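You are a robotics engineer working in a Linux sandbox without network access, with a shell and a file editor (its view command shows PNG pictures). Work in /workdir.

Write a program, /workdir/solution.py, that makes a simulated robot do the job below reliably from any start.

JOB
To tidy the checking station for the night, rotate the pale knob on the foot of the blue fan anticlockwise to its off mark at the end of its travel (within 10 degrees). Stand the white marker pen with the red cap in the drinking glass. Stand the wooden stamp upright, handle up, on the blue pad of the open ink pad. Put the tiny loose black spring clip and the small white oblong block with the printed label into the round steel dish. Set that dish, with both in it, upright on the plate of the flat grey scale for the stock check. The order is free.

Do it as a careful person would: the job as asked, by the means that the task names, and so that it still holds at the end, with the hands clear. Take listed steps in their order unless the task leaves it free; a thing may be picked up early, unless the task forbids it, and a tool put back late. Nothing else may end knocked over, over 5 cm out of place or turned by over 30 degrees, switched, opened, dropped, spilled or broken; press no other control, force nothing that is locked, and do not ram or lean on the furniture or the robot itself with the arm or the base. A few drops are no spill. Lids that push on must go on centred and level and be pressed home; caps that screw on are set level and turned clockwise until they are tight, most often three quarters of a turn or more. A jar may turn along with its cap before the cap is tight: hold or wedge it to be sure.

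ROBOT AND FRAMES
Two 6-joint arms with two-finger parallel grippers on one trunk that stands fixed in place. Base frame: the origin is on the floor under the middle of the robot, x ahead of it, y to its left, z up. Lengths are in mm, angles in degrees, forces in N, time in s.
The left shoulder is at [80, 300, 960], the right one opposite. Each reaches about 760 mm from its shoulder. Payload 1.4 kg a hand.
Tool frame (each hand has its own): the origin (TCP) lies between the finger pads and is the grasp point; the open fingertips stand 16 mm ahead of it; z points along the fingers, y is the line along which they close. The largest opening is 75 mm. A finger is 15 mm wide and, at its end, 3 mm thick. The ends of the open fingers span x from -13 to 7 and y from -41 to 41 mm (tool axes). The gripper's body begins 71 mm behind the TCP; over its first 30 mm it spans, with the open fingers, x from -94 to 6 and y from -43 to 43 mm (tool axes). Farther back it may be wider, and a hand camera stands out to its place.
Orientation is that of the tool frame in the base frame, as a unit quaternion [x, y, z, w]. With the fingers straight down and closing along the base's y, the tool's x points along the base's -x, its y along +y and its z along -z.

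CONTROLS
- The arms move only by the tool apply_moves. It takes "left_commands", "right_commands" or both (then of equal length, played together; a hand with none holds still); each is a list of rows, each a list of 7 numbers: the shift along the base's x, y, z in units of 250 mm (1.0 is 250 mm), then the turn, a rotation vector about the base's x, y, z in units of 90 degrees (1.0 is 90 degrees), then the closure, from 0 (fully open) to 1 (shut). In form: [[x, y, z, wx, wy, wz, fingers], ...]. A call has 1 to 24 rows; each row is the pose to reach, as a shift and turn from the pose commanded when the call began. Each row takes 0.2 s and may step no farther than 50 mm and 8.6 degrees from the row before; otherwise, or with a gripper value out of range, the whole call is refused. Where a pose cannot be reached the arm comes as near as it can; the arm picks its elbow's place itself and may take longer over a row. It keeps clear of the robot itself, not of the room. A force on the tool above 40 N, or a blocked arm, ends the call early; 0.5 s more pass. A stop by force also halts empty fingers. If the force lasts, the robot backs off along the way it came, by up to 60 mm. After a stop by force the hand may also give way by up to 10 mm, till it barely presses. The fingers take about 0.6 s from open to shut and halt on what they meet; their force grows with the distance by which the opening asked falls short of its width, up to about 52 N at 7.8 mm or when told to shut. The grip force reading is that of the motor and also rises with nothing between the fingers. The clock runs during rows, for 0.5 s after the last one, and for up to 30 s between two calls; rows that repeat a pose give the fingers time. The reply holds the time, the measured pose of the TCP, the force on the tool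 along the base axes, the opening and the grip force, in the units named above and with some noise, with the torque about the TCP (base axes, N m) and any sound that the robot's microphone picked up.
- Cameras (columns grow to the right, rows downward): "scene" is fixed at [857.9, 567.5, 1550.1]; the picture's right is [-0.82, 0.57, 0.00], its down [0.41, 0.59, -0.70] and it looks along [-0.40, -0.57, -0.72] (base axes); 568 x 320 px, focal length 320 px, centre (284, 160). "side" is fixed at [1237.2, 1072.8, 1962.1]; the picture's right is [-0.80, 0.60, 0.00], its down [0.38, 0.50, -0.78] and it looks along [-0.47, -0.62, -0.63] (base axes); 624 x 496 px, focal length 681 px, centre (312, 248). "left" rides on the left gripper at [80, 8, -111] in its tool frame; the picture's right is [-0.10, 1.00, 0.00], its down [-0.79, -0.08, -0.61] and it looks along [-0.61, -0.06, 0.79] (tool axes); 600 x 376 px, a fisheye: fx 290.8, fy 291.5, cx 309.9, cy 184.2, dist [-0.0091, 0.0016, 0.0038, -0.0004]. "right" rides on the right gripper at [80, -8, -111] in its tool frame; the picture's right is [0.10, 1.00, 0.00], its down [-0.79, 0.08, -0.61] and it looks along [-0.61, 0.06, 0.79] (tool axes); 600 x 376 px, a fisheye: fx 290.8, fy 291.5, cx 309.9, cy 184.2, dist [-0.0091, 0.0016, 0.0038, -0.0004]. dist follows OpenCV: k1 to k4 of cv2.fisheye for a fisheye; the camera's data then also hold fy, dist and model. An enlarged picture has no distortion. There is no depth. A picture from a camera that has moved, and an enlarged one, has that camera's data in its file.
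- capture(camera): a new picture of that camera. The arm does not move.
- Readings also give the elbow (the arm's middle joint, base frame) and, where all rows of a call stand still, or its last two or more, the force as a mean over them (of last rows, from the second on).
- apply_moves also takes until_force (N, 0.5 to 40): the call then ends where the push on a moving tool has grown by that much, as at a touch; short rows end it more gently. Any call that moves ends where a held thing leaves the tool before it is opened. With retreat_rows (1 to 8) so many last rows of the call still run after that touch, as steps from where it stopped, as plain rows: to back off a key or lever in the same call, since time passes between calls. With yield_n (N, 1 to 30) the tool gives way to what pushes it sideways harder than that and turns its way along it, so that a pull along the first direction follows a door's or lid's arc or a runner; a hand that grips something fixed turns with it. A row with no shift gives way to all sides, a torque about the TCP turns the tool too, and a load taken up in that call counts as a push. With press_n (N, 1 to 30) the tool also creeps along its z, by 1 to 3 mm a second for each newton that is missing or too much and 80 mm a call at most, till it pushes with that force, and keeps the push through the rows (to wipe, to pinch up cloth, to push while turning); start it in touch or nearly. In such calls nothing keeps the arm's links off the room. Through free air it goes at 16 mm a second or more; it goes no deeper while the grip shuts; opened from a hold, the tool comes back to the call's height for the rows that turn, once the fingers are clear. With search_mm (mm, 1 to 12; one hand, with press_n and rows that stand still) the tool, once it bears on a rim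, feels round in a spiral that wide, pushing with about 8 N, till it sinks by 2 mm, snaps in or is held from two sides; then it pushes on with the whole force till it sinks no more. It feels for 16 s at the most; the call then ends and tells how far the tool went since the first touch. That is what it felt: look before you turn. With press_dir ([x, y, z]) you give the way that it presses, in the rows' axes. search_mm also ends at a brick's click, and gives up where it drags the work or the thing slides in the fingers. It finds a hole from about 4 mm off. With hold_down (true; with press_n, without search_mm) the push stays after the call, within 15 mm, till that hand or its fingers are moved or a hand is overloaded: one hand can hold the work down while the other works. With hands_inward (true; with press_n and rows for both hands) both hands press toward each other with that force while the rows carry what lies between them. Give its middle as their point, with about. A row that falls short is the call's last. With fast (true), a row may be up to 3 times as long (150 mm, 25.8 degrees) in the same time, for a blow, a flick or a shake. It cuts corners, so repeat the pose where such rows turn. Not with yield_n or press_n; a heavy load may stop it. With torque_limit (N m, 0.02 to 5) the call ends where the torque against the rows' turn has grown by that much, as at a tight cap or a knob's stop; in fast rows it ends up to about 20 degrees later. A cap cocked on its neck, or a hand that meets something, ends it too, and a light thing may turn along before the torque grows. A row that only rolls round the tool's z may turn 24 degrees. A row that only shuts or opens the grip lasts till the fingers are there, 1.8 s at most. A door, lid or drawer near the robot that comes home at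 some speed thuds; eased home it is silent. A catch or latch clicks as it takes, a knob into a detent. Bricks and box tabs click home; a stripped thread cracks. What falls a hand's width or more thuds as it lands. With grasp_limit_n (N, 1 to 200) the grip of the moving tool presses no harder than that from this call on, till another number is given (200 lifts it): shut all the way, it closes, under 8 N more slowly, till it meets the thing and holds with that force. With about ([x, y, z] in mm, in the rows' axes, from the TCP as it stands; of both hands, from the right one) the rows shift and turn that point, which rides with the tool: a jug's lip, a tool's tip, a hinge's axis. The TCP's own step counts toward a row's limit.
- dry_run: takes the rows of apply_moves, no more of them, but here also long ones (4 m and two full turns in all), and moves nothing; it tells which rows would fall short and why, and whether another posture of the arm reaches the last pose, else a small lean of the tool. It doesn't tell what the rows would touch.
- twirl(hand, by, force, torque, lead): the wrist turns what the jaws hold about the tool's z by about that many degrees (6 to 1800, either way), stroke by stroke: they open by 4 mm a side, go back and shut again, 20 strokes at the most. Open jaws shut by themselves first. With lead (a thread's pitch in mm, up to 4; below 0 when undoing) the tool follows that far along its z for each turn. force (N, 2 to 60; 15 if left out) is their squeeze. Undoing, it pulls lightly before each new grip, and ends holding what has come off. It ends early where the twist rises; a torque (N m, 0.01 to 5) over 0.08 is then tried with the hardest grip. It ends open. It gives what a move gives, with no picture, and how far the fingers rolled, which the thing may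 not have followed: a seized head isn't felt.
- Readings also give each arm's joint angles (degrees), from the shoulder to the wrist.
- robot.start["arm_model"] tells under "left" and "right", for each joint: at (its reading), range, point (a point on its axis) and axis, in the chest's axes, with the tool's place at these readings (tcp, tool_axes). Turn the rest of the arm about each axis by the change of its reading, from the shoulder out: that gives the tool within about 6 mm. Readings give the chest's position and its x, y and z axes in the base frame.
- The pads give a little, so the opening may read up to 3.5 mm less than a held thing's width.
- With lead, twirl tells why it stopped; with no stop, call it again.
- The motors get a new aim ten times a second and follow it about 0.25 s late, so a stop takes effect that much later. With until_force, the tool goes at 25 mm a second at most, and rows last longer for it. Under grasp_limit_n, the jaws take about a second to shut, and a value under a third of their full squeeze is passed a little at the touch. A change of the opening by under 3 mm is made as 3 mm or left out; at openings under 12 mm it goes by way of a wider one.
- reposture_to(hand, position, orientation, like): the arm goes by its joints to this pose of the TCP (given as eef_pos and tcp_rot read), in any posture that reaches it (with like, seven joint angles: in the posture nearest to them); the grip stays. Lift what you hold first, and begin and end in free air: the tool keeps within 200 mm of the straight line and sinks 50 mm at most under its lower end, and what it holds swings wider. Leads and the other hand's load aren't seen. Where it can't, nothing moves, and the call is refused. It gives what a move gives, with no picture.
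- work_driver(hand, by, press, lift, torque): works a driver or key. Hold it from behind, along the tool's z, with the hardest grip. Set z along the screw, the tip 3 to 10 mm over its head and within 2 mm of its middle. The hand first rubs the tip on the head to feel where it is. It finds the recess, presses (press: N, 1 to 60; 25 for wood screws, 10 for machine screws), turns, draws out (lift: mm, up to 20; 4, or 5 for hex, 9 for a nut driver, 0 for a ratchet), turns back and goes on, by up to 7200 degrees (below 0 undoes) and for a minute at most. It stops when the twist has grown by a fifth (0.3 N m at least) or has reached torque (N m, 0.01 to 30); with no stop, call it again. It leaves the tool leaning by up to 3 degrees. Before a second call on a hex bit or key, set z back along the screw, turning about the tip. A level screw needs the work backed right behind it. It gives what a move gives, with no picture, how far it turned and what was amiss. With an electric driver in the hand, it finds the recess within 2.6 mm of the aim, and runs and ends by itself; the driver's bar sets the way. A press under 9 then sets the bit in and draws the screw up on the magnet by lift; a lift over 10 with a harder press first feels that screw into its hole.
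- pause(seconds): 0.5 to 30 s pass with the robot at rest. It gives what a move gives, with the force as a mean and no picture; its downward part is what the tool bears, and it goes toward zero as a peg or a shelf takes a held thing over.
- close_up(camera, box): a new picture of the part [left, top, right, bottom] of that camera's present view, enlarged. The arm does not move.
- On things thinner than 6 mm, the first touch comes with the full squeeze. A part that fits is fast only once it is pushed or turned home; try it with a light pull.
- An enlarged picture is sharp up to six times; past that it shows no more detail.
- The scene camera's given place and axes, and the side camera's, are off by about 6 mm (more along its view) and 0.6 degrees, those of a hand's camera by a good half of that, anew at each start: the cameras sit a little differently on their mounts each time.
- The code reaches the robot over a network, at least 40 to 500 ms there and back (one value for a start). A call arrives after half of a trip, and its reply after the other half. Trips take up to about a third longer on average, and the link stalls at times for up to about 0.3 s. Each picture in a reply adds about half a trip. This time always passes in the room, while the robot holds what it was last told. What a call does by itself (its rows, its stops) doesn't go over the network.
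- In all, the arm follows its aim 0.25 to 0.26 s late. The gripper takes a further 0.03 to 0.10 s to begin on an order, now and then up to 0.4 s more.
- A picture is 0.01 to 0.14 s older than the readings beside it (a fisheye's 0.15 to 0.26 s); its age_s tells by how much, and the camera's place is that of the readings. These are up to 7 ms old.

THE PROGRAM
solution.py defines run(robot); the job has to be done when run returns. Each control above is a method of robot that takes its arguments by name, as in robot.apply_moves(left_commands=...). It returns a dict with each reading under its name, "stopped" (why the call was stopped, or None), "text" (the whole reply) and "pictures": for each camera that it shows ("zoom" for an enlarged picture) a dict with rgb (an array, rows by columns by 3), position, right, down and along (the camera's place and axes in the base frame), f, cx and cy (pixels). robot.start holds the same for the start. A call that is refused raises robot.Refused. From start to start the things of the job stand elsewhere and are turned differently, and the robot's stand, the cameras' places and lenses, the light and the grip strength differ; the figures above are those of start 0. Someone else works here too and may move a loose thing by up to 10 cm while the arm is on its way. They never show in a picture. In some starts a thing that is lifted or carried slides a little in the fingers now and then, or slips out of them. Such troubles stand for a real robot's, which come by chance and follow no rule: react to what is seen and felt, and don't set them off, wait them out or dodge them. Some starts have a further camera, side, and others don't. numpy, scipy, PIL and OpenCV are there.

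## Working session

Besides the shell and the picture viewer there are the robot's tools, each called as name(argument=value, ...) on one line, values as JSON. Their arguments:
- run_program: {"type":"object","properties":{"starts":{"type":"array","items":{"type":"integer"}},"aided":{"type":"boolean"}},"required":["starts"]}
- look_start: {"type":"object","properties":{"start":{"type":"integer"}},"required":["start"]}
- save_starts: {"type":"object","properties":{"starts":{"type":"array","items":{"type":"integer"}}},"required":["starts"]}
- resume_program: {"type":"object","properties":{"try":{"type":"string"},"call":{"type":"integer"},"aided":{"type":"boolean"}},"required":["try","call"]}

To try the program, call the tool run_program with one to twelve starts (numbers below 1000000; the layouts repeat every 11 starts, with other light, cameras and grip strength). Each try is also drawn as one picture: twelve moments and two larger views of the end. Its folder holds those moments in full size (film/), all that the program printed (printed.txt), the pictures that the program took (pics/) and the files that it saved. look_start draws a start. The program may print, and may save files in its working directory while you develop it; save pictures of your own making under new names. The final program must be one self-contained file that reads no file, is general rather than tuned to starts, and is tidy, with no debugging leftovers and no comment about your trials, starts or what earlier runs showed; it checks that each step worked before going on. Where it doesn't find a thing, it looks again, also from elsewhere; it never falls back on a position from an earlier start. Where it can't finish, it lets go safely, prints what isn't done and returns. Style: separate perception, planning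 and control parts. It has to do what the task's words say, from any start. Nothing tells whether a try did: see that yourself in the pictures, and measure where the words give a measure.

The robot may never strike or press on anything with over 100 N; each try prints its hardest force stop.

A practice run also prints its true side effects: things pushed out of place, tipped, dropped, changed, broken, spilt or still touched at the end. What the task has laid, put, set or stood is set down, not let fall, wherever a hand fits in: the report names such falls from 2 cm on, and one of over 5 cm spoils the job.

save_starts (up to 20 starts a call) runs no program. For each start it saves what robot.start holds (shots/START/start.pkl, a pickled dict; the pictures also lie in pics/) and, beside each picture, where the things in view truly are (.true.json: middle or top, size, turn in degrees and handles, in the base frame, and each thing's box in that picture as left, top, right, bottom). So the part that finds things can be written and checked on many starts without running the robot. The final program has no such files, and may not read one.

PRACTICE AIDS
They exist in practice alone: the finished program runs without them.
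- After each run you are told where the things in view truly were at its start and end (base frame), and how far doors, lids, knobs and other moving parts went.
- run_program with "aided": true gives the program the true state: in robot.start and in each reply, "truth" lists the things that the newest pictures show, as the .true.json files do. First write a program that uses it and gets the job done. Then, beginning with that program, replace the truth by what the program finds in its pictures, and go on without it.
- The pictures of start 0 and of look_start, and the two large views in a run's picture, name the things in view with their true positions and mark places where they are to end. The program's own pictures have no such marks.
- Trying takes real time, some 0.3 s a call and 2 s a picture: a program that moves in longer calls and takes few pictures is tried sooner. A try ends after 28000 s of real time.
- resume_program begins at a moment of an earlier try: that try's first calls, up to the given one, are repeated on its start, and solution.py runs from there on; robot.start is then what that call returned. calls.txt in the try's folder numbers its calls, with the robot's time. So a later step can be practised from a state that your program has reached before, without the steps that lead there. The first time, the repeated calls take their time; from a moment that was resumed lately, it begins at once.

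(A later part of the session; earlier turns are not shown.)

```bash
cd /workdir; ls -la . src tools runs; wc -l src/*; cat src/a_geometry.py
```

```text
.:
total 40
drwxr-xr-x  9 agent agent 4096 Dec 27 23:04 .
drwxr-xr-x 22 root  root  4096 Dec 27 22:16 ..
drwxr-xr-x  2 agent agent 4096 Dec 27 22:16 pics
drwxr-xr-x  8 agent agent 4096 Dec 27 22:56 runs
drwxr-xr-x 22 agent agent 4096 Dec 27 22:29 shots
-rw-r--r--  1 agent agent 2287 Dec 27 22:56 solution.py
drwxr-xr-x  2 agent agent 4096 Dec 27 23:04 src
drwxr-xr-x  3 agent agent 4096 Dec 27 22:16 start0
drwxr-xr-x  3 agent agent 4096 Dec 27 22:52 tools
drwxr-xr-x  2 agent agent 4096 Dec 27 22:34 v

runs:
total 32
drwxr-xr-x 8 agent agent 4096 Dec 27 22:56 .
drwxr-xr-x 9 agent agent 4096 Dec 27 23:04 ..
drwxr-xr-x 4 agent agent 4096 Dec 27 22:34 002_start0
drwxr-xr-x 4 agent agent 4096 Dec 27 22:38 003_start0
drwxr-xr-x 4 agent agent 4096 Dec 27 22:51 004_start0
drwxr-xr-x 4 agent agent 4096 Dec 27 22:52 004_start1
drwxr-xr-x 4 agent agent 4096 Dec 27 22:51 004_start11
drwxr-xr-x 4 agent agent 4096 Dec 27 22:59 005_start0

src:
total 52
drwxr-xr-x 2 agent agent  4096 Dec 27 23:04 .
drwxr-xr-x 9 agent agent  4096 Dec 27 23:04 ..
-rw-r--r-- 1 agent agent 10256 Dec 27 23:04 a_geometry.py
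-rw-r--r-- 1 agent agent 16883 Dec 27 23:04 b_cameras.py
-rw-r--r-- 1 agent agent  8927 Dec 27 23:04 e_control.py

tools:
total 44
drwxr-xr-x 3 agent agent 4096 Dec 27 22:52 .
drwxr-xr-x 9 agent agent 4096 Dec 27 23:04 ..
drwxr-xr-x 2 agent agent 4096 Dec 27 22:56 __pycache__
-rw-r--r-- 1 agent agent 1635 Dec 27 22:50 cam.py
-rw-r--r-- 1 agent agent 2479 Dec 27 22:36 dev.py
-rw-r--r-- 1 agent agent 1860 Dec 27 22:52 fitm.py
-rw-r--r-- 1 agent agent 1660 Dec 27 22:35 kin.py
-rw-r--r-- 1 agent agent  783 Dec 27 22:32 mont.py
-rw-r--r-- 1 agent agent 5200 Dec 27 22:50 sfm.py
-rw-r--r-- 1 agent agent  809 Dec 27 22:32 tab.py
  240 src/a_geometry.py
  328 src/b_cameras.py
  166 src/e_control.py
  734 total
"""Tidy the checking station: fan off, pen in the glass, stamp on its pad, parts in the dish, dish on the scale.

The parts of this file, in order: geometry and the robot's model, perception (cameras, self-calibration,
finding things), planning (obstacles, grasps, routes), control (the hands) and the job itself.
Lengths are in mm and angles in radians. Poses are 4 x 4 matrices in the base frame.
"""
import itertools
from dataclasses import dataclass, field

import cv2
import numpy as np
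from scipy.spatial.transform import Rotation

BENCH = 760.0
SIDES = ("left", "right")
X, Y, Z = np.eye(3)
DEG = np.pi / 180


class Trouble(Exception):
    """A step cannot go on as planned."""


# ======================================================================================================
# Geometry and the robot's model
# ======================================================================================================

def unit(vectors):
    return vectors / (np.linalg.norm(vectors, axis=-1, keepdims=True) + 1e-12)


def shift(offset):
    offset = np.asarray(offset, float)
    pose = np.tile(np.eye(4), offset.shape[:-1] + (1, 1))
    pose[..., :3, 3] = offset
    return pose


def twist(vector):
    """The turn by a rotation vector, as a pose."""
    vector = np.asarray(vector, float)
    pose = np.tile(np.eye(4), vector.shape[:-1] + (1, 1))
    pose[..., :3, :3] = Rotation.from_rotvec(vector.reshape(-1, 3)).as_matrix().reshape(vector.shape + (3,))
    return pose


def turn(axis, angle):
    return twist(np.asarray(angle, float)[..., None] * axis)


def rotation_between(start, end):
    """The rotation vector, in base axes, that turns one pose's axes into the other's."""
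    change = end[..., :3, :3] @ np.swapaxes(start[..., :3, :3], -1, -2)
    return Rotation.from_matrix(change.reshape(-1, 3, 3)).as_rotvec().reshape(change.shape[:-1])


def apply(pose, points):
    """Points (n x 3) moved by a pose, or by each of many."""
    return points @ np.swapaxes(pose[..., :3, :3], -1, -2) + pose[..., None, :3, 3]


def inverse(pose):
    return np.linalg.inv(pose)


def moved(pose, offset):
    return shift(offset) @ pose


def standing(x, y, z, yaw=0.0):
    return shift([x, y, z]) @ turn(Z, yaw)


def yaw_of(pose):
    return np.arctan2(pose[..., 1, 0], pose[..., 0, 0])


def heading(yaw):
    return np.stack([np.cos(yaw), np.sin(yaw), np.zeros_like(yaw)], -1)


def wrap(angle, period=2 * np.pi):
    return (angle + period / 2) % period - period / 2


def between(start, end, shares):
    """Poses on the straight way from one pose to another."""
    shares = np.asarray(shares, float)[:, None]
    poses = twist(shares * rotation_between(start, end)) @ start
    poses[:, :3, 3] = start[:3, 3] + shares * (end[:3, 3] - start[:3, 3])
    return poses


def tool_axes(yaw, pitch, roll=0.0):
    """Fingers that lean from straight down by pitch toward the heading yaw, rolled about themselves."""
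    return turn(Z, yaw) @ turn(Y, np.pi - np.asarray(pitch)) @ turn(Z, roll)


def combinations(*ranges):
    """One flat array for each range, which together run through all their combinations."""
    return [grid.ravel() for grid in np.meshgrid(*ranges, indexing="ij")]


def degrees(first, last, step):
    return np.arange(first, last + step / 2, step) * DEG


def box_corners(low, high):
    return np.array(list(itertools.product(*zip(low, high))), float)


def circle(radius, height, count=36):
    return radius * heading(np.arange(count) * 2 * np.pi / count) + height * Z


class Chain:
    """An arm's kinematics: a turning base, three joints in one plane, and a wrist whose axes meet."""

    SQUARE = np.radians([0, 0, 90, 0, 90, 0])
    PLAIN_AXES = np.array([Z, Y, Y, Y, Z, X])
    MASSES = np.array([0, 1.4, 1.0, 0.45, 0.4, 0.7])

    def __init__(self, model, chest):
        self.live = [i for i, axis in enumerate(model["axis"]) if any(axis)]
        self.limits = np.radians(model["range"])[self.live]
        self.points = np.array(model["point"])[self.live] + chest
        self.axes = unit(np.array(model["axis"], float)[self.live])
        tool = shift(np.add(model["tcp"], chest))
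        tool[:3, :3] = np.transpose(model["tool_axes"])
        links = self.links(2 * self.SQUARE - np.radians(model["at"])[self.live])
        self.points = apply(links, self.points[:, None])[:, 0]
        self.axes = np.round(np.einsum("jab,jb->ja", links[:, :3, :3], self.axes))
        self.tool = links[5] @ tool
        self.tool[:3, :3] = np.round(self.tool[:3, :3])
        self.points[:, 1] = self.tool[1, 3] = self.points[0, 1]
        self.wrist = np.array([self.points[4, 0], self.points[0, 1], self.points[5, 2]])
        self.centres = np.vstack([(self.points[:4] + self.points[1:5]) / 2, self.points[5],
                                  apply(self.tool, np.array([[-35, 0, -90]]))])

    def links(self, joints):
        """How each link has moved since the square posture."""
        motion, links = np.eye(4), []
        for j, (point, axis) in enumerate(zip(self.points, self.axes)):
            motion = motion @ shift(point) @ turn(axis, joints[..., j] - self.SQUARE[j]) @ shift(-point)
            links.append(motion)
        return np.stack(links, -3)

    def forward(self, joints):
        return self.links(joints)[..., 5, :, :] @ self.tool

    def solve(self, pose):
        """The joints for tool poses, and the room left to the nearest joint limit (below 0: out of reach)."""
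        motion = pose @ inverse(self.tool)
        wrist = apply(motion, self.wrist[None])[..., 0, :] - self.points[0]
        swing = np.arctan2(wrist[..., 1], wrist[..., 0])
        m = turn(Z, -swing) @ motion
        pitch = np.arctan2(-m[..., 2, 0], m[..., 0, 0])
        shoulder, upper, fore = np.diff(self.points[:4], axis=0)
        hand = self.wrist[0] - self.points[3, 0]
        out = np.hypot(wrist[..., 0], wrist[..., 1]) - hand * np.cos(pitch) - shoulder[0]
        up = wrist[..., 2] + hand * np.sin(pitch) - shoulder[2]
        a, b = np.linalg.norm(upper), np.linalg.norm(fore)
        cosine = (out ** 2 + up ** 2 - a ** 2 - b ** 2) / (2 * a * b)
        bend = np.arccos(np.clip(cosine, -1, 1))
        lean = np.arctan2(out, up) - np.arctan2(b * np.sin(bend), a + b * np.cos(bend))
        elbow = bend - np.arctan2(fore[0], fore[2])
        plain = np.stack([swing, lean, elbow, wrap(pitch - lean - elbow), np.arcsin(np.clip(m[..., 1, 0], -1, 1)),
                          np.arctan2(-m[..., 1, 2], m[..., 1, 1])], -1)
        joints = self.SQUARE + plain * np.sum(self.axes * self.PLAIN_AXES, -1)
        room = np.minimum(joints - self.limits[:, 0], self.limits[:, 1] - joints).min(-1)
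        return joints, np.minimum(room, (bend - 12 * DEG) / 2)

    def jacobian(self, joints, point):
        """How a point riding on the tool shifts (rows 0 to 2) and turns (3 to 5) with each joint."""
        links = self.links(joints)
        axes = np.einsum("...jab,jb->...ja", links[..., :3, :3], self.axes)
        levers = point[..., None, :] - apply(links, self.points[:, None])[..., 0, :]
        return np.swapaxes(np.concatenate([np.cross(axes, levers), axes], -1), -1, -2)

    def weight(self, joints):
        """The torque (N m) of the arm's own weight on each joint."""
        centres = apply(self.links(joints), self.centres[:, None])[..., 0, :]
        lifts = self.jacobian(joints[..., None, :], centres)[..., 2, :]
        return -9.81e-3 * np.sum(lifts * self.MASSES[:, None] * np.tri(6), -2)


FINGER_SLICES = ((16, -7, 3), (6, -17, 5), (-5, -27, 7), (-18, -40, 13), (-31, -52, 18), (-44, -65, 24),
                 (-57, -96, 31), (-72, -98, 32))
PALM_SLICES = ((-68, -98, 10, 50), (-80, -98, 10, 50), (-93, -98, 10, 50), (-94, -74, -14, 30), (-120, -74, -14, 30))
FINGER_EDGE = 6.0


def gripper_slices(opening):
    """Both fingers and the palm, each as a row of rectangles across the tool's z."""
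    fingers = [np.array([box_corners((back, side * opening / 2, z), (FINGER_EDGE, side * (opening / 2 + thick), z))[::2]
                         for z, back, thick in FINGER_SLICES]) for side in (-1, 1)]
    palm = np.array([box_corners((low, -half, z), (high, half, z))[::2] for z, low, high, half in PALM_SLICES])
    return fingers + [palm]


def finger_points(opening, reach=-75):
    """Points along the edges and faces of both fingers, back to the depth reach."""
    points = []
    for slices in gripper_slices(opening)[:2]:
        slices = np.concatenate([slices, (slices[:-1] + slices[1:])[:5] / 2])
        for corners in slices[slices[:, 0, 2] >= reach]:
            for share in np.linspace(0, 1, 2 + int((corners[2, 0] - corners[0, 0]) / 25)):
                points.extend(corners[:2] + share * (corners[2:] - corners[:2]))
    return np.array(points)


class Body:
    """An arm's bulk, as balls on its links."""

    def __init__(self, chain, lens):
        self.chain = chain
        cube = apply(lens, box_corners((-9, -9, -22), (9, 9, -4)))
        stalk = np.linspace((-10, 0, -121), cube.mean(0), 7)
        palm = np.array(list(itertools.product((-86, -58, -30, -2), (-38, -13, 13, 38), (-81,))))
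        motor = np.linspace((-44, 0, -110), (-44, 0, -185), 4)
        self.on_tool = self.balls((cube, 4), (stalk, 6), (palm, 14), (np.array([[-84, 0, -102]]), 18), (motor, 32))
        joints = chain.points
        self.on_links = {1: self.balls((np.linspace(joints[1], joints[2], 6), 42)),
                         2: self.balls((np.linspace(joints[2], joints[3], 6), 42)),
                         3: self.balls((chain.wrist + np.outer((48, 75), Z), 40))}

    @staticmethod
    def balls(*groups):
        return (np.vstack([centres for centres, _ in groups]),
                np.concatenate([np.full(len(centres), float(radius)) for centres, radius in groups]))

    def bulk(self, joints):
        """The centres and radii of the balls of everything but the fingers."""
        links = self.chain.links(joints)
        groups = [(links[..., 5, :, :] @ self.chain.tool, self.on_tool)]
        groups += [(links[..., link, :, :], balls) for link, balls in self.on_links.items()]
        return (np.concatenate([apply(pose, centres) for pose, (centres, _) in groups], -2),
                np.concatenate([radii for _, (_, radii) in groups]))
```

```bash
cd /workdir; cat src/b_cameras.py
```

```text
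# ======================================================================================================
# Perception: cameras and self-calibration
# ======================================================================================================

def camera_pose(picture):
    pose = shift(picture["position"])
    axes = np.transpose([picture["right"], picture["down"], picture["along"]])
    pose[:3, :3] = Rotation.from_matrix(axes).as_matrix()
    return pose


def blur(image, sigma):
    return cv2.GaussianBlur(image, (0, 0), sigma)


def sample(image, pixels):
    """An image's values at an array (rows x columns x 2) of pixel positions; 0 outside of it."""
    return cv2.remap(image, np.clip(pixels, -9e3, 9e3).astype(np.float32), None, cv2.INTER_LINEAR)


def fill_hull(image, pixels, value):
    cv2.fillConvexPoly(image, cv2.convexHull(np.clip(pixels, -3e3, 3e3).round().astype(np.int32)), value)


def square(size):
    return np.ones((size, size), np.uint8)


def bench_wood(rgb):
    """Which pixels have the bench's brown."""
    red, green, blue = cv2.split(np.log(blur(rgb.astype(np.float32), 1.0) + 4))
    return (red - green > 0.13) & (red - green < 0.6) & (green - blue > 0.06) & (green - blue < 0.6) & (red > 3.5)


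@dataclass
class Grid:
    """Square cells over a rectangle of the base frame's plan; rows run along x."""

    low: np.ndarray
    high: np.ndarray
    cell: float

    @property
    def shape(self):
        return tuple(np.ceil((self.high - self.low) / self.cell).astype(int))

    def places(self, cells):
        return self.low + self.cell * np.asarray(cells, float)

    def pixels(self, points):
        return ((points[..., :2] - self.low) / self.cell)[..., ::-1]


@dataclass(eq=False)
class Station:
    """A place from which pictures were taken: as read, and as best known."""

    read: np.ndarray
    pose: np.ndarray
    side: str = None
    joints: np.ndarray = None
    drift: np.ndarray = None


class View:
    """A picture, with its lens and the station that it was taken from."""

    def __init__(self, picture, station):
        self.rgb = np.ascontiguousarray(picture["rgb"][..., :3], np.uint8)
        self.station = station
        self.focal = np.array([picture["f"], picture.get("fy", picture["f"])])
        self.centre = np.array([picture["cx"], picture["cy"]]) - 0.5
        self.bend = np.array(picture["dist"]) if picture.get("model") == "fisheye" else None
        self.size = np.array(self.rgb.shape[1::-1])
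        self.clear = cv2.erode((self.rgb.max(-1) > 0).astype(np.float32), square(5), borderValue=0)

    @property
    def place(self):
        return self.station.pose[:3, 3]

    def stretch(self, angle):
        return 1 + angle ** 2 * np.polyval(self.bend[::-1], angle ** 2)

    def project(self, points):
        local = (points - self.place) @ self.station.pose[:3, :3]
        if self.bend is None:
            return local[..., :2] / np.maximum(local[..., 2:], 1.0) * self.focal + self.centre
        angle = np.minimum(np.arctan2(np.linalg.norm(local[..., :2], axis=-1, keepdims=True), local[..., 2:]), 2.0)
        return unit(local[..., :2]) * angle * self.stretch(angle) * self.focal + self.centre

    def rays(self, pixels):
        """The directions, in the camera's own axes, that pixels look along."""
        flat = (pixels - self.centre) / self.focal
        if self.bend is None:
            return unit(np.concatenate([flat, np.ones_like(flat[..., :1])], -1))
        angle = radius = np.linalg.norm(flat, axis=-1, keepdims=True)
        for _ in range(5):
            angle = radius / self.stretch(angle)
        return np.concatenate([unit(flat) * np.sin(angle), np.cos(angle)], -1)

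    def plan_pixels(self, grid, height):
        """Where the cells of a grid at some height lie in the picture, and how many mm a pixel spans there."""
        stride = 4
        rows, columns = grid.shape
        spans = [np.arange(-1, count // stride + 2) * stride + (stride - 1) / 2 for count in grid.shape]
        places = grid.places(np.stack(np.meshgrid(*spans, indexing="ij"), -1))
        points = np.dstack([places, np.full(places.shape[:2], height)])
        grain = np.sum((points - self.place) ** 2, -1) / max(self.place[2] - height, 1.0) / self.focal[0]
        coarse = np.dstack([self.project(points), grain]).astype(np.float32)
        fine = cv2.resize(coarse, None, fx=stride, fy=stride)[stride:stride + rows, stride:stride + columns]
        return fine[..., :2], fine[..., 2]

    def hide_balls(self, centres, radii):
        distances = np.linalg.norm(centres - self.place, axis=-1)
        ahead = (centres - self.place) @ self.station.pose[:3, 2] > 0.3 * distances
        sizes = 1.15 * self.focal[0] * (radii + 4) / distances
        for pixel, size in zip(self.project(centres[ahead]), sizes[ahead]):
            cv2.circle(self.clear, tuple(int(p) for p in pixel), int(size) + 1, 0, -1)

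    def hide_hulls(self, hulls, margin):
        """Marks convex bodies as standing in the way, with a margin in mm."""
        for hull in hulls:
            if np.min((hull - self.place) @ self.station.pose[:3, 2]) > 5:
                grown = hull[:, None] + apply(self.station.pose, circle(margin, 0, 8)) - self.place
                fill_hull(self.clear, self.project(grown.reshape(-1, 3)), 0)


class ArmErrors:
    """How an arm and its camera truly stand, against what the motors read.

    Each joint is off by a constant, gives under its load and has some play. The camera sits a little off its mount.
    """

    USUAL = np.concatenate([np.radians([[0] * 6, [0, 0.03, 0.12, 0.15, 0.1, 0.12], [-0.13, 0, 0, 0, -0.06, -0.04]]).ravel(),
                            np.zeros(6)])
    SPREAD = np.concatenate([np.radians([[0.7, 0.6, 1.2, 2.5, 2.5, 2.5], [0.01, 0.02, 0.08, 0.15, 0.15, 0.15],
                                         [0.04, 0.01, 0.01, 0.02, 0.03, 0.04]]).ravel(),
                             [2.5, 2.5, 4], np.radians([0.35] * 3)])

    def __init__(self, chain, lens):
        self.chain, self.lens = chain, lens
        self.values = self.USUAL.copy()
        self.sightings = []

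    def causes(self, joints, drift):
        return np.stack(np.broadcast_arrays(1.0, self.chain.weight(joints), drift), -2)

    def deviation(self, joints, drift):
        """True minus read joint angles; drift is the way that each joint last moved."""
        return np.sum(self.values[:18].reshape(3, 6) * self.causes(joints, drift), -2)

    def mount(self):
        return self.lens @ shift(self.values[18:21]) @ twist(self.values[21:])

    def camera(self, station):
        """The camera's pose at a station, and how it changes with the values."""
        joints = station.joints + self.deviation(station.joints, station.drift)
        tool = self.chain.forward(joints) @ inverse(self.chain.forward(station.joints)) @ station.read @ inverse(self.lens)
        pose = tool @ self.mount()
        by_joint = self.chain.jacobian(joints, pose[:3, 3])
        slopes = [by_joint * cause for cause in self.causes(station.joints, station.drift)]
        return pose, np.hstack(slopes + [np.kron(np.eye(2), pose[:3, :3])])

    def fingertip_misses(self):
        """How far (mm) each fingertip lies beside the ray that it was seen along, and the slopes of that."""
        for ray, tip in self.sightings:
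            local = apply(inverse(self.mount()), tip[None])[0]
            across = np.eye(3) - np.outer(ray, ray)
            yield across @ local, np.hstack([np.zeros((3, 18)), -across, across @ np.cross(np.eye(3), local)])


FINGERTIP = np.array([5.5, 1.5, 15.5])


def find_fingertips(views, lens, opening):
    """The rays to both fingertips, from pictures of the same dark fingers over different backgrounds."""
    view, sightings = views[0], []
    brightest = blur(np.max([other.rgb.mean(-1) for other in views], 0).astype(np.float32), 1.0)
    to_base = view.station.pose @ inverse(lens)
    for side in (-1, 1):
        tip = (FINGERTIP + opening / 2 * Y) * (1, side, 1)
        end, root, outside = view.project(apply(to_base, tip + np.array([(0, 0, 0), (-10, side * 2, -22), (9, 0, 9)])))
        scale = view.focal[0] / np.linalg.norm(tip - lens[:3, 3])
        dark, light = sample(blur(brightest, 3.0), np.array([[root, outside]]))[0]
        labels = cv2.connectedComponents((brightest < (dark + light) / 2).astype(np.uint8))[1]
        column, row = np.clip(root.astype(int), 0, view.size - 1)
        pixels = np.argwhere((labels == labels[row, column]) & (labels > 0))[:, ::-1]
        pixels = pixels[np.linalg.norm(pixels - end, axis=-1) < 14 * scale]
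        if light > 1.3 * dark and len(pixels):
            pixel = pixels[pixels[:, 1] <= pixels[:, 1].min() + 0.6 * scale].mean(0)
            if np.linalg.norm(pixel - end) < 10 * scale:
                sightings.append((view.rays(pixel), tip))
    return sightings


class Calibration:
    """Finds the true poses of cameras and arms by laying all pictures of the bench's grain over each other."""

    GRID = Grid(np.array([220.0, -620.0]), np.array([940.0, 680.0]), 1.5)
    PATCH = 13
    FIXED_SPREAD = np.array([7, 7, 7, 0.6 * DEG, 0.6 * DEG, 0.6 * DEG])
    HAND_SPREAD = np.array([0.6, 0.6, 0.6, 0.08 * DEG, 0.08 * DEG, 0.08 * DEG])

    def __init__(self, errors):
        self.errors = errors
        self.stations = []
        self.grains = {}
        self.ties = {}

    def grain(self, view):
        """The wood's grain seen from above, where it is seen well, and the camera pose that this assumes."""
        wood = cv2.morphologyEx(bench_wood(view.rgb).astype(np.uint8), cv2.MORPH_CLOSE, square(3))
        pixels, coarseness = view.plan_pixels(self.GRID, BENCH)
        seen = (sample(cv2.erode(wood, square(5)) * view.clear, pixels) > 0.99) & (coarseness < 3.2)
        shade = np.log(view.rgb[..., :2].mean(-1, dtype=np.float32) + 10)
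        if seen.any():
            shade = blur(shade, float(np.clip(0.6 / np.median(coarseness[seen]), 0.3, 3)))
        weight = seen.astype(np.float32)
        shade = sample(shade, pixels) * weight
        fine, broad = (blur(shade, sigma) / (blur(weight, sigma) + 1e-6) for sigma in (0.8, 4))
        band = (fine - broad) * weight
        band = band / (np.sqrt(blur(band * band, 5)) + 0.004)
        return np.clip(band * 30, -127, 127).astype(np.int8), seen, view.station.pose.copy()

    def match(self, first, second, search):
        """Pairs of rays, one from each view, to the same spots of the bench."""
        (image, seen, pose), (other, other_seen, other_pose) = self.grains[first], self.grains[second]
        half, reach = self.PATCH, int(search / self.GRID.cell) + 1
        cover = cv2.blur((seen & other_seen).astype(np.float32), (2 * half + 1,) * 2)
        image, other = image.astype(np.float32), np.pad(other, reach).astype(np.float32)
        stride = 11 if (cover > 0.75).sum() < 25000 else 18
        found = []
        for i, j in np.argwhere(cover[half:-half:stride, half:-half:stride] > 0.75) * stride:
            window = other[i:i + 2 * (half + reach) + 1, j:j + 2 * (half + reach) + 1]
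            fit = cv2.matchTemplate(window, image[i:i + 2 * half + 1, j:j + 2 * half + 1], cv2.TM_CCOEFF_NORMED)
            u, v = np.unravel_index(fit.argmax(), fit.shape)
            if fit[u, v] > 0.45 and 0 < min(u, v) and max(u, v) < 2 * reach:
                du, dv = ((a - c) / (2 * (a - 2 * b + c) - 1e-9) for a, b, c in (fit[u - 1:u + 2, v], fit[u, v - 1:v + 2]))
                found.append([(i + half, j + half), (i + half + u + du - reach, j + half + v + dv - reach)])
        if len(found) < 7:
            return None
        here, there = (np.ascontiguousarray(self.GRID.places(cells)) for cells in np.swapaxes(found, 0, 1))
        warp, good = cv2.estimateAffine2D(here, there, ransacReprojThreshold=1.3 + search / 25)
        if warp is None or good.sum() < 7 or np.abs(warp[:, :2] - np.eye(2)).max() > 0.03 + search / 200:
            return None
        return [unit((np.insert(places[good[:, 0] > 0], 2, BENCH, 1) - at[:3, 3]) @ at[:3, :3])
                for places, at in ((here, pose), (there, other_pose))]

    def tie(self, view, search, most=6):
        """Ties a view to those others that share the most of the bench with it."""
        seen = self.grains[view][1][::4, ::4]
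        shared = {other: np.sum(seen & grain[1][::4, ::4]) for other, grain in self.grains.items()
                  if other.station is not view.station}
        for other in sorted(shared, key=shared.get, reverse=True)[:most]:
            rays = self.match(view, other, search) if shared[other] > 120 else None
            self.ties.pop((other, view), None)
            self.ties.pop((view, other), None)
            if rays:
                self.ties[view, other] = rays

    def add(self, views, searches):
        """Takes in new views, with one round of matching for each search radius."""
        for view in views:
            if view.station not in self.stations:
                self.stations.append(view.station)
        for search in searches:
            for view in views:
                self.grains[view] = self.grain(view)
            for view in views:
                self.tie(view, search)
            self.adjust(search)

    @staticmethod
    def bench_spots(station, rays):
        """Where rays meet the bench, and how those spots move with the camera."""
        rays = rays @ station.pose[:3, :3].T
        reach = rays * (BENCH - station.pose[2, 3]) / rays[:, 2:]
        by_shift = np.concatenate([np.tile(np.eye(2), (len(rays), 1, 1)), -rays[:, :2, None] / rays[:, 2:, None]], 2)
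        return (station.pose[:3, 3] + reach)[:, :2], np.concatenate([by_shift, np.cross(reach[:, None], by_shift)], 2)

    def equations(self, tolerance):
        """Weighted residuals, each with its slopes and the unknowns (stations, then arms) that they belong to."""
        count = len(ArmErrors.USUAL)
        at = {station: 6 * i + np.arange(6) for i, station in enumerate(self.stations)}
        at.update({side: 6 * len(self.stations) + count * i + np.arange(count) for i, side in enumerate(SIDES)})
        for views, rays in self.ties.items():
            (here, slope), (there, other_slope) = (self.bench_spots(v.station, r) for v, r in zip(views, rays))
            weight = 1 / np.sqrt(1 + np.sum((here - there) ** 2, -1, keepdims=True) / tolerance ** 2) / 0.9
            slopes = np.concatenate([slope, -other_slope], 2) * weight[..., None]
            yield ((here - there) * weight).ravel(), slopes.reshape(-1, 12), np.r_[at[views[0].station], at[views[1].station]]
        for station in self.stations:
            if station.side:
                expected, slopes = self.errors[station.side].camera(station)
                spread, slopes, unknowns = self.HAND_SPREAD, np.c_[np.eye(6), -slopes], np.r_[at[station], at[station.side]]
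            else:
                expected, spread, slopes, unknowns = station.read, self.FIXED_SPREAD, np.eye(6), at[station]
            miss = np.r_[station.pose[:3, 3] - expected[:3, 3], rotation_between(expected, station.pose)]
            spread = spread * np.sqrt(1 + np.sum((miss / spread) ** 2) / (5 + 10 * tolerance) ** 2)
            yield miss / spread, slopes / spread[:, None], unknowns
        for side, errors in self.errors.items():
            yield (errors.values - errors.USUAL) / errors.SPREAD, np.diag(1 / errors.SPREAD), at[side]
            for miss, slopes in errors.fingertip_misses():
                yield miss / 0.25, slopes / 0.25, at[side]

    def adjust(self, search):
        """Robust least squares over all stations and both arms' errors."""
        size = 6 * len(self.stations) + 2 * len(ArmErrors.USUAL)
        for tolerance in np.geomspace(search / 2, 0.5, 4 + int(search / 5)):
            normal, gradient = np.zeros((size, size)), np.zeros(size)
            for residuals, slopes, unknowns in self.equations(tolerance):
                normal[np.ix_(unknowns, unknowns)] += slopes.T @ slopes
                gradient[unknowns] += slopes.T @ residuals
            step = -np.linalg.solve(normal, gradient)
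            for station, change in zip(self.stations, step.reshape(-1, 6)):
                station.pose = shift(station.pose[:3, 3] + change[:3]) @ twist(change[3:]) @ shift(-station.pose[:3, 3]) @ station.pose
            for side, change in zip(SIDES, step[6 * len(self.stations):].reshape(2, -1)):
                self.errors[side].values += change

    def support(self, station):
        """How many spots of the bench agree with a station's pose."""
        count = 0
        for views, rays in self.ties.items():
            if station in (views[0].station, views[1].station):
                here, there = (self.bench_spots(v.station, r)[0] for v, r in zip(views, rays))
                count += np.sum(np.linalg.norm(here - there, axis=-1) < 1.0)
        return count
```

```bash
cd /workdir; cat src/e_control.py; cat tools/mont.py tools/tab.py
```

```text
# ======================================================================================================
# Control
# ======================================================================================================

FULL_OPENING = 75.0


class Hand:
    """Moves one soft arm through true joint angles, making up for its errors, its friction and its load."""

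    FRICTION = np.radians([0.2, 0.62, 0.5, 0.38, 0.32, 0.3])
    STIFFNESS = np.array([80.0, 80.0, 80.0, 40.0, 15.0, 15.0])
    JOINT_STEP = np.radians([7, 7, 8, 8, 8, 9])

    def __init__(self, robot, side):
        self.robot, self.side = robot, side
        self.chain = Chain(robot.start["arm_model"][side], np.array(robot.start["chest position"]))
        self.drift, self.read_joints = np.zeros(6), None
        self.take(robot.start)
        self.lens = inverse(self.read_pose) @ camera_pose(robot.start["pictures"][side])
        self.errors = ArmErrors(self.chain, self.lens)
        self.body = Body(self.chain, self.lens)
        self.command = self.read_pose
        self.closure = 0.0
        self.force = np.zeros(3)

    def take(self, reply):
        self.read_pose = shift(reply[self.side + "_eef_pos"])
        self.read_pose[:3, :3] = Rotation.from_quat(reply[self.side + "_tcp_rot"]).as_matrix()
        joints = self.chain.solve(self.read_pose)[0]
        if self.read_joints is not None:
            self.drift = np.clip(self.drift + (joints - self.read_joints) / (0.15 * DEG), -1, 1)
        self.read_joints = joints
        self.opening = reply[self.side + "_width"]
        self.felt = np.array(reply.get(self.side + "_mean force", reply[self.side + "_contact_force"]))

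    @property
    def joints(self):
        return self.read_joints + self.errors.deviation(self.read_joints, self.drift)

    @property
    def pose(self):
        return self.chain.forward(self.joints)

    def solve(self, poses):
        """True joint angles for tool poses, and the room to the limits, which hold for the angles as read."""
        joints, room = self.chain.solve(poses)
        read = joints - self.errors.deviation(self.chain.SQUARE, 0.0)
        limits = self.chain.limits
        to_limits = np.minimum(read - limits[:, 0], limits[:, 1] - read).min(-1)
        return joints, np.minimum(np.minimum(room + 2 * DEG, to_limits), (read[..., 2] - 24 * DEG) / 2)

    def give(self, joints, force):
        """How much farther the joints have to be aimed for the tool to exert a force."""
        levers = self.chain.jacobian(joints, self.chain.forward(joints)[..., :3, 3])[..., :3, :]
        return np.einsum("...aj,...a->...j", levers, force) / 1000 / self.STIFFNESS

    def send(self, aims, closures=None, **options):
        """Plays rows that aim the motors at the given joint angles."""
        poses = self.chain.forward(np.clip(aims, self.chain.limits[:, 0] + 0.5 * DEG, self.chain.limits[:, 1] - 0.5 * DEG))
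        closures = np.full(len(poses), self.closure) if closures is None else closures
        rows, last = [], self.command
        for pose, closure in zip(poses, closures):
            size = max(np.linalg.norm(pose[:3, 3] - last[:3, 3]) / 48, np.linalg.norm(rotation_between(last, pose)) / (8.3 * DEG))
            rows.extend((step, closure) for step in between(last, pose, np.linspace(0, 1, int(size) + 2)[1:]))
            last = pose
        for first in range(0, len(rows), 24):
            part = rows[first:first + 24]
            commands = [[*map(float, (pose[:3, 3] - self.command[:3, 3]) / 250),
                         *map(float, rotation_between(self.command, pose) / (np.pi / 2)), float(closure)]
                        for pose, closure in part]
            reply = self.robot.apply_moves(**{self.side + "_commands": commands}, **options)
            self.take(reply)
            self.command, self.closure = part[-1]
            if reply["stopped"]:
                self.command = self.read_pose
                raise Trouble(f"the {self.side} arm was stopped ({reply['stopped']})")

    def paced(self, path, speed):
        """The rows of a way through joint angles that starts and ends gently and keeps under a speed (mm a row)."""
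        poses = self.chain.forward(path)
        lengths = np.max([np.linalg.norm(np.diff(poses[:, :3, 3], axis=0), axis=-1) / speed,
                          np.linalg.norm(rotation_between(poses[:-1], poses[1:]), axis=-1) / (min(speed / 4, 8) * DEG),
                          np.abs(np.diff(path, axis=0) / self.JOINT_STEP).max(-1)], 0)
        marks = np.r_[0, np.cumsum(lengths + 1e-9)]
        count = int(marks[-1]) + 4
        pace = np.minimum(np.minimum(np.arange(1, count + 1) / 2, np.arange(count, 0, -1) / 5), 1)
        along = np.cumsum(pace) / pace.sum() * marks[-1]
        return np.transpose([np.interp(along, marks, column) for column in path.T])

    def follow(self, path, speed=40.0, opening=None, rest=1):
        """Goes through a row of true joint angles, from where the arm is; the fingers move on the way."""
        rows = self.paced(np.vstack([self.joints, path]), speed)
        drift, drifts = self.drift, []
        for step in np.diff(np.vstack([self.joints, rows]), axis=0):
            drift = np.clip(drift + step / (0.1 * DEG), -1, 1)
            drifts.append(drift)
        aims = rows - self.errors.deviation(rows, np.array(drifts)) + self.FRICTION * drifts + self.give(rows, self.force)
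        if opening is not None:
            self.closure = 1 - opening / FULL_OPENING
        self.send(np.vstack([aims] + [aims[-1]] * rest))
        self.drift = drift

    def line(self, target, speed=20.0, **options):
        """Goes straight to a tool pose."""
        joints, room = self.solve(between(self.pose, target, np.linspace(0, 1, 13)[1:]))
        if room.min() < -3 * DEG:
            raise Trouble(f"the {self.side} arm cannot reach that far")
        self.follow(joints, speed, **options)

    def settle(self, target, tolerance=1.2, tries=4):
        """Nudges the joints that friction has left short of a tool pose. Returns the distance that remains."""
        goal = self.solve(target)[0]
        for _ in range(tries):
            if np.linalg.norm(self.pose[:3, 3] - target[:3, 3]) < tolerance:
                break
            levers = np.linalg.norm(self.chain.jacobian(goal, target[:3, 3])[:3], axis=0)
            short = goal - self.joints
            way = np.sign(short) * (np.abs(short) * levers > 0.35 * tolerance)
            load = self.give(goal, self.force)
            lead = self.chain.solve(self.command)[0] - self.read_joints - load
            lead = np.where(way != 0, short + way * np.maximum(0.8 * self.FRICTION, way * lead), 0.6 * lead)
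            self.send(np.tile(self.read_joints + load + lead, (2, 1)))
        return np.linalg.norm(self.pose[:3, 3] - target[:3, 3])

    def fingers(self, opening, force=None, steps=1):
        """Opens or shuts the fingers with the arm at rest."""
        closures = np.r_[np.linspace(self.closure, 1 - opening / FULL_OPENING, steps + 1)[1:], 1 - opening / FULL_OPENING]
        options = {"grasp_limit_n": force} if force else {}
        self.send(np.tile(self.chain.solve(self.command)[0], (len(closures), 1)), closures, **options)


class Cameras:
    """Takes pictures, with the robot's own body masked out of them."""

    def __init__(self, robot, hands):
        self.robot, self.hands = robot, hands
        read = camera_pose(robot.start["pictures"]["scene"])
        self.overview = self.masked(View(robot.start["pictures"]["scene"], Station(read, read.copy())))

    def masked(self, view):
        for hand in self.hands.values():
            own = view.station.side == hand.side
            tool = view.station.pose @ inverse(hand.errors.mount()) if own else hand.pose
            hulls = [apply(tool, np.vstack(pair)) for slices in gripper_slices(hand.opening) for pair in zip(slices, slices[1:])]
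            view.hide_hulls(hulls, (1.5 if hand.errors.sightings else 5) if own else 8)
            if not own:
                view.hide_balls(*hand.body.bulk(hand.joints))
        return view

    def from_hand(self, hand):
        picture = self.robot.capture(camera=hand.side)["pictures"][hand.side]
        station = Station(camera_pose(picture), None, hand.side, hand.read_joints, hand.drift)
        station.pose = hand.errors.camera(station)[0]
        return self.masked(View(picture, station))

    def enlarged(self, view, points):
        """A new, enlarged picture of the part of a view that holds some points; None if they lie outside of it."""
        pixels = view.project(points)
        low, high = np.clip([pixels.min(0), pixels.max(0)], 0, view.size).round().astype(int)
        if np.min(high - low) < 16:
            return None
        reply = self.robot.close_up(camera=view.station.side or "scene", box=[*map(int, low), *map(int, high)])
        return self.masked(View(reply["pictures"]["zoom"], view.station))


import sys, cv2, numpy as np
def mont(files,out,cols=3,scale=1.0,labels=None):
    ims=[cv2.imread(f) if isinstance(f,str) else f for f in files]
    ims=[cv2.resize(i,None,fx=scale,fy=scale,interpolation=cv2.INTER_CUBIC if scale>1 else cv2.INTER_AREA) for i in ims]
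    H=max(i.shape[0] for i in ims);W=max(i.shape[1] for i in ims)
    rows=(len(ims)+cols-1)//cols
    M=np.zeros((rows*H,cols*W,3),np.uint8)
    for k,i in enumerate(ims):
        r,c=divmod(k,cols); M[r*H:r*H+i.shape[0],c*W:c*W+i.shape[1]]=i
        l=labels[k] if labels else (files[k][-28:] if isinstance(files[k],str) else str(k))
        cv2.putText(M,l,(c*W+3,r*H+13),0,0.42,(0,255,255),1)
    cv2.imwrite(out,M)
if __name__=='__main__':
    mont(sys.argv[4:],sys.argv[1],int(sys.argv[2]),float(sys.argv[3]))
import pickle, json, glob, sys, os
def truth(s):
    out={}
    for f in sorted(glob.glob(f'/workdir/shots/{s}/pics/*.true.json')):
        for t in json.load(open(f))['things']:
            n=t['name']+(' top' if 'top' in t else '')
            out.setdefault(n,t)
    return out
if __name__=='__main__':
  for s in sys.argv[1:]:
    d=pickle.load(open(f'/workdir/shots/{s}/start.pkl','rb'))
    print('==',s,list(d['pictures']), d['left_eef_pos'],d['right_eef_pos'],d['chest position'],d['pictures']['scene']['position'],d['pictures']['scene']['f'],d['pictures']['scene']['rgb'].shape)
    for n,t in sorted(truth(s).items()):
        print('  ',n,t.get('centre',t.get('top')),t.get('size',''),t.get('yaw',''),t.get('tilt',''),t.get('foot_top_z',''),t.get('now',''),t.get('shut_open',''), t.get('axis',''))
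```

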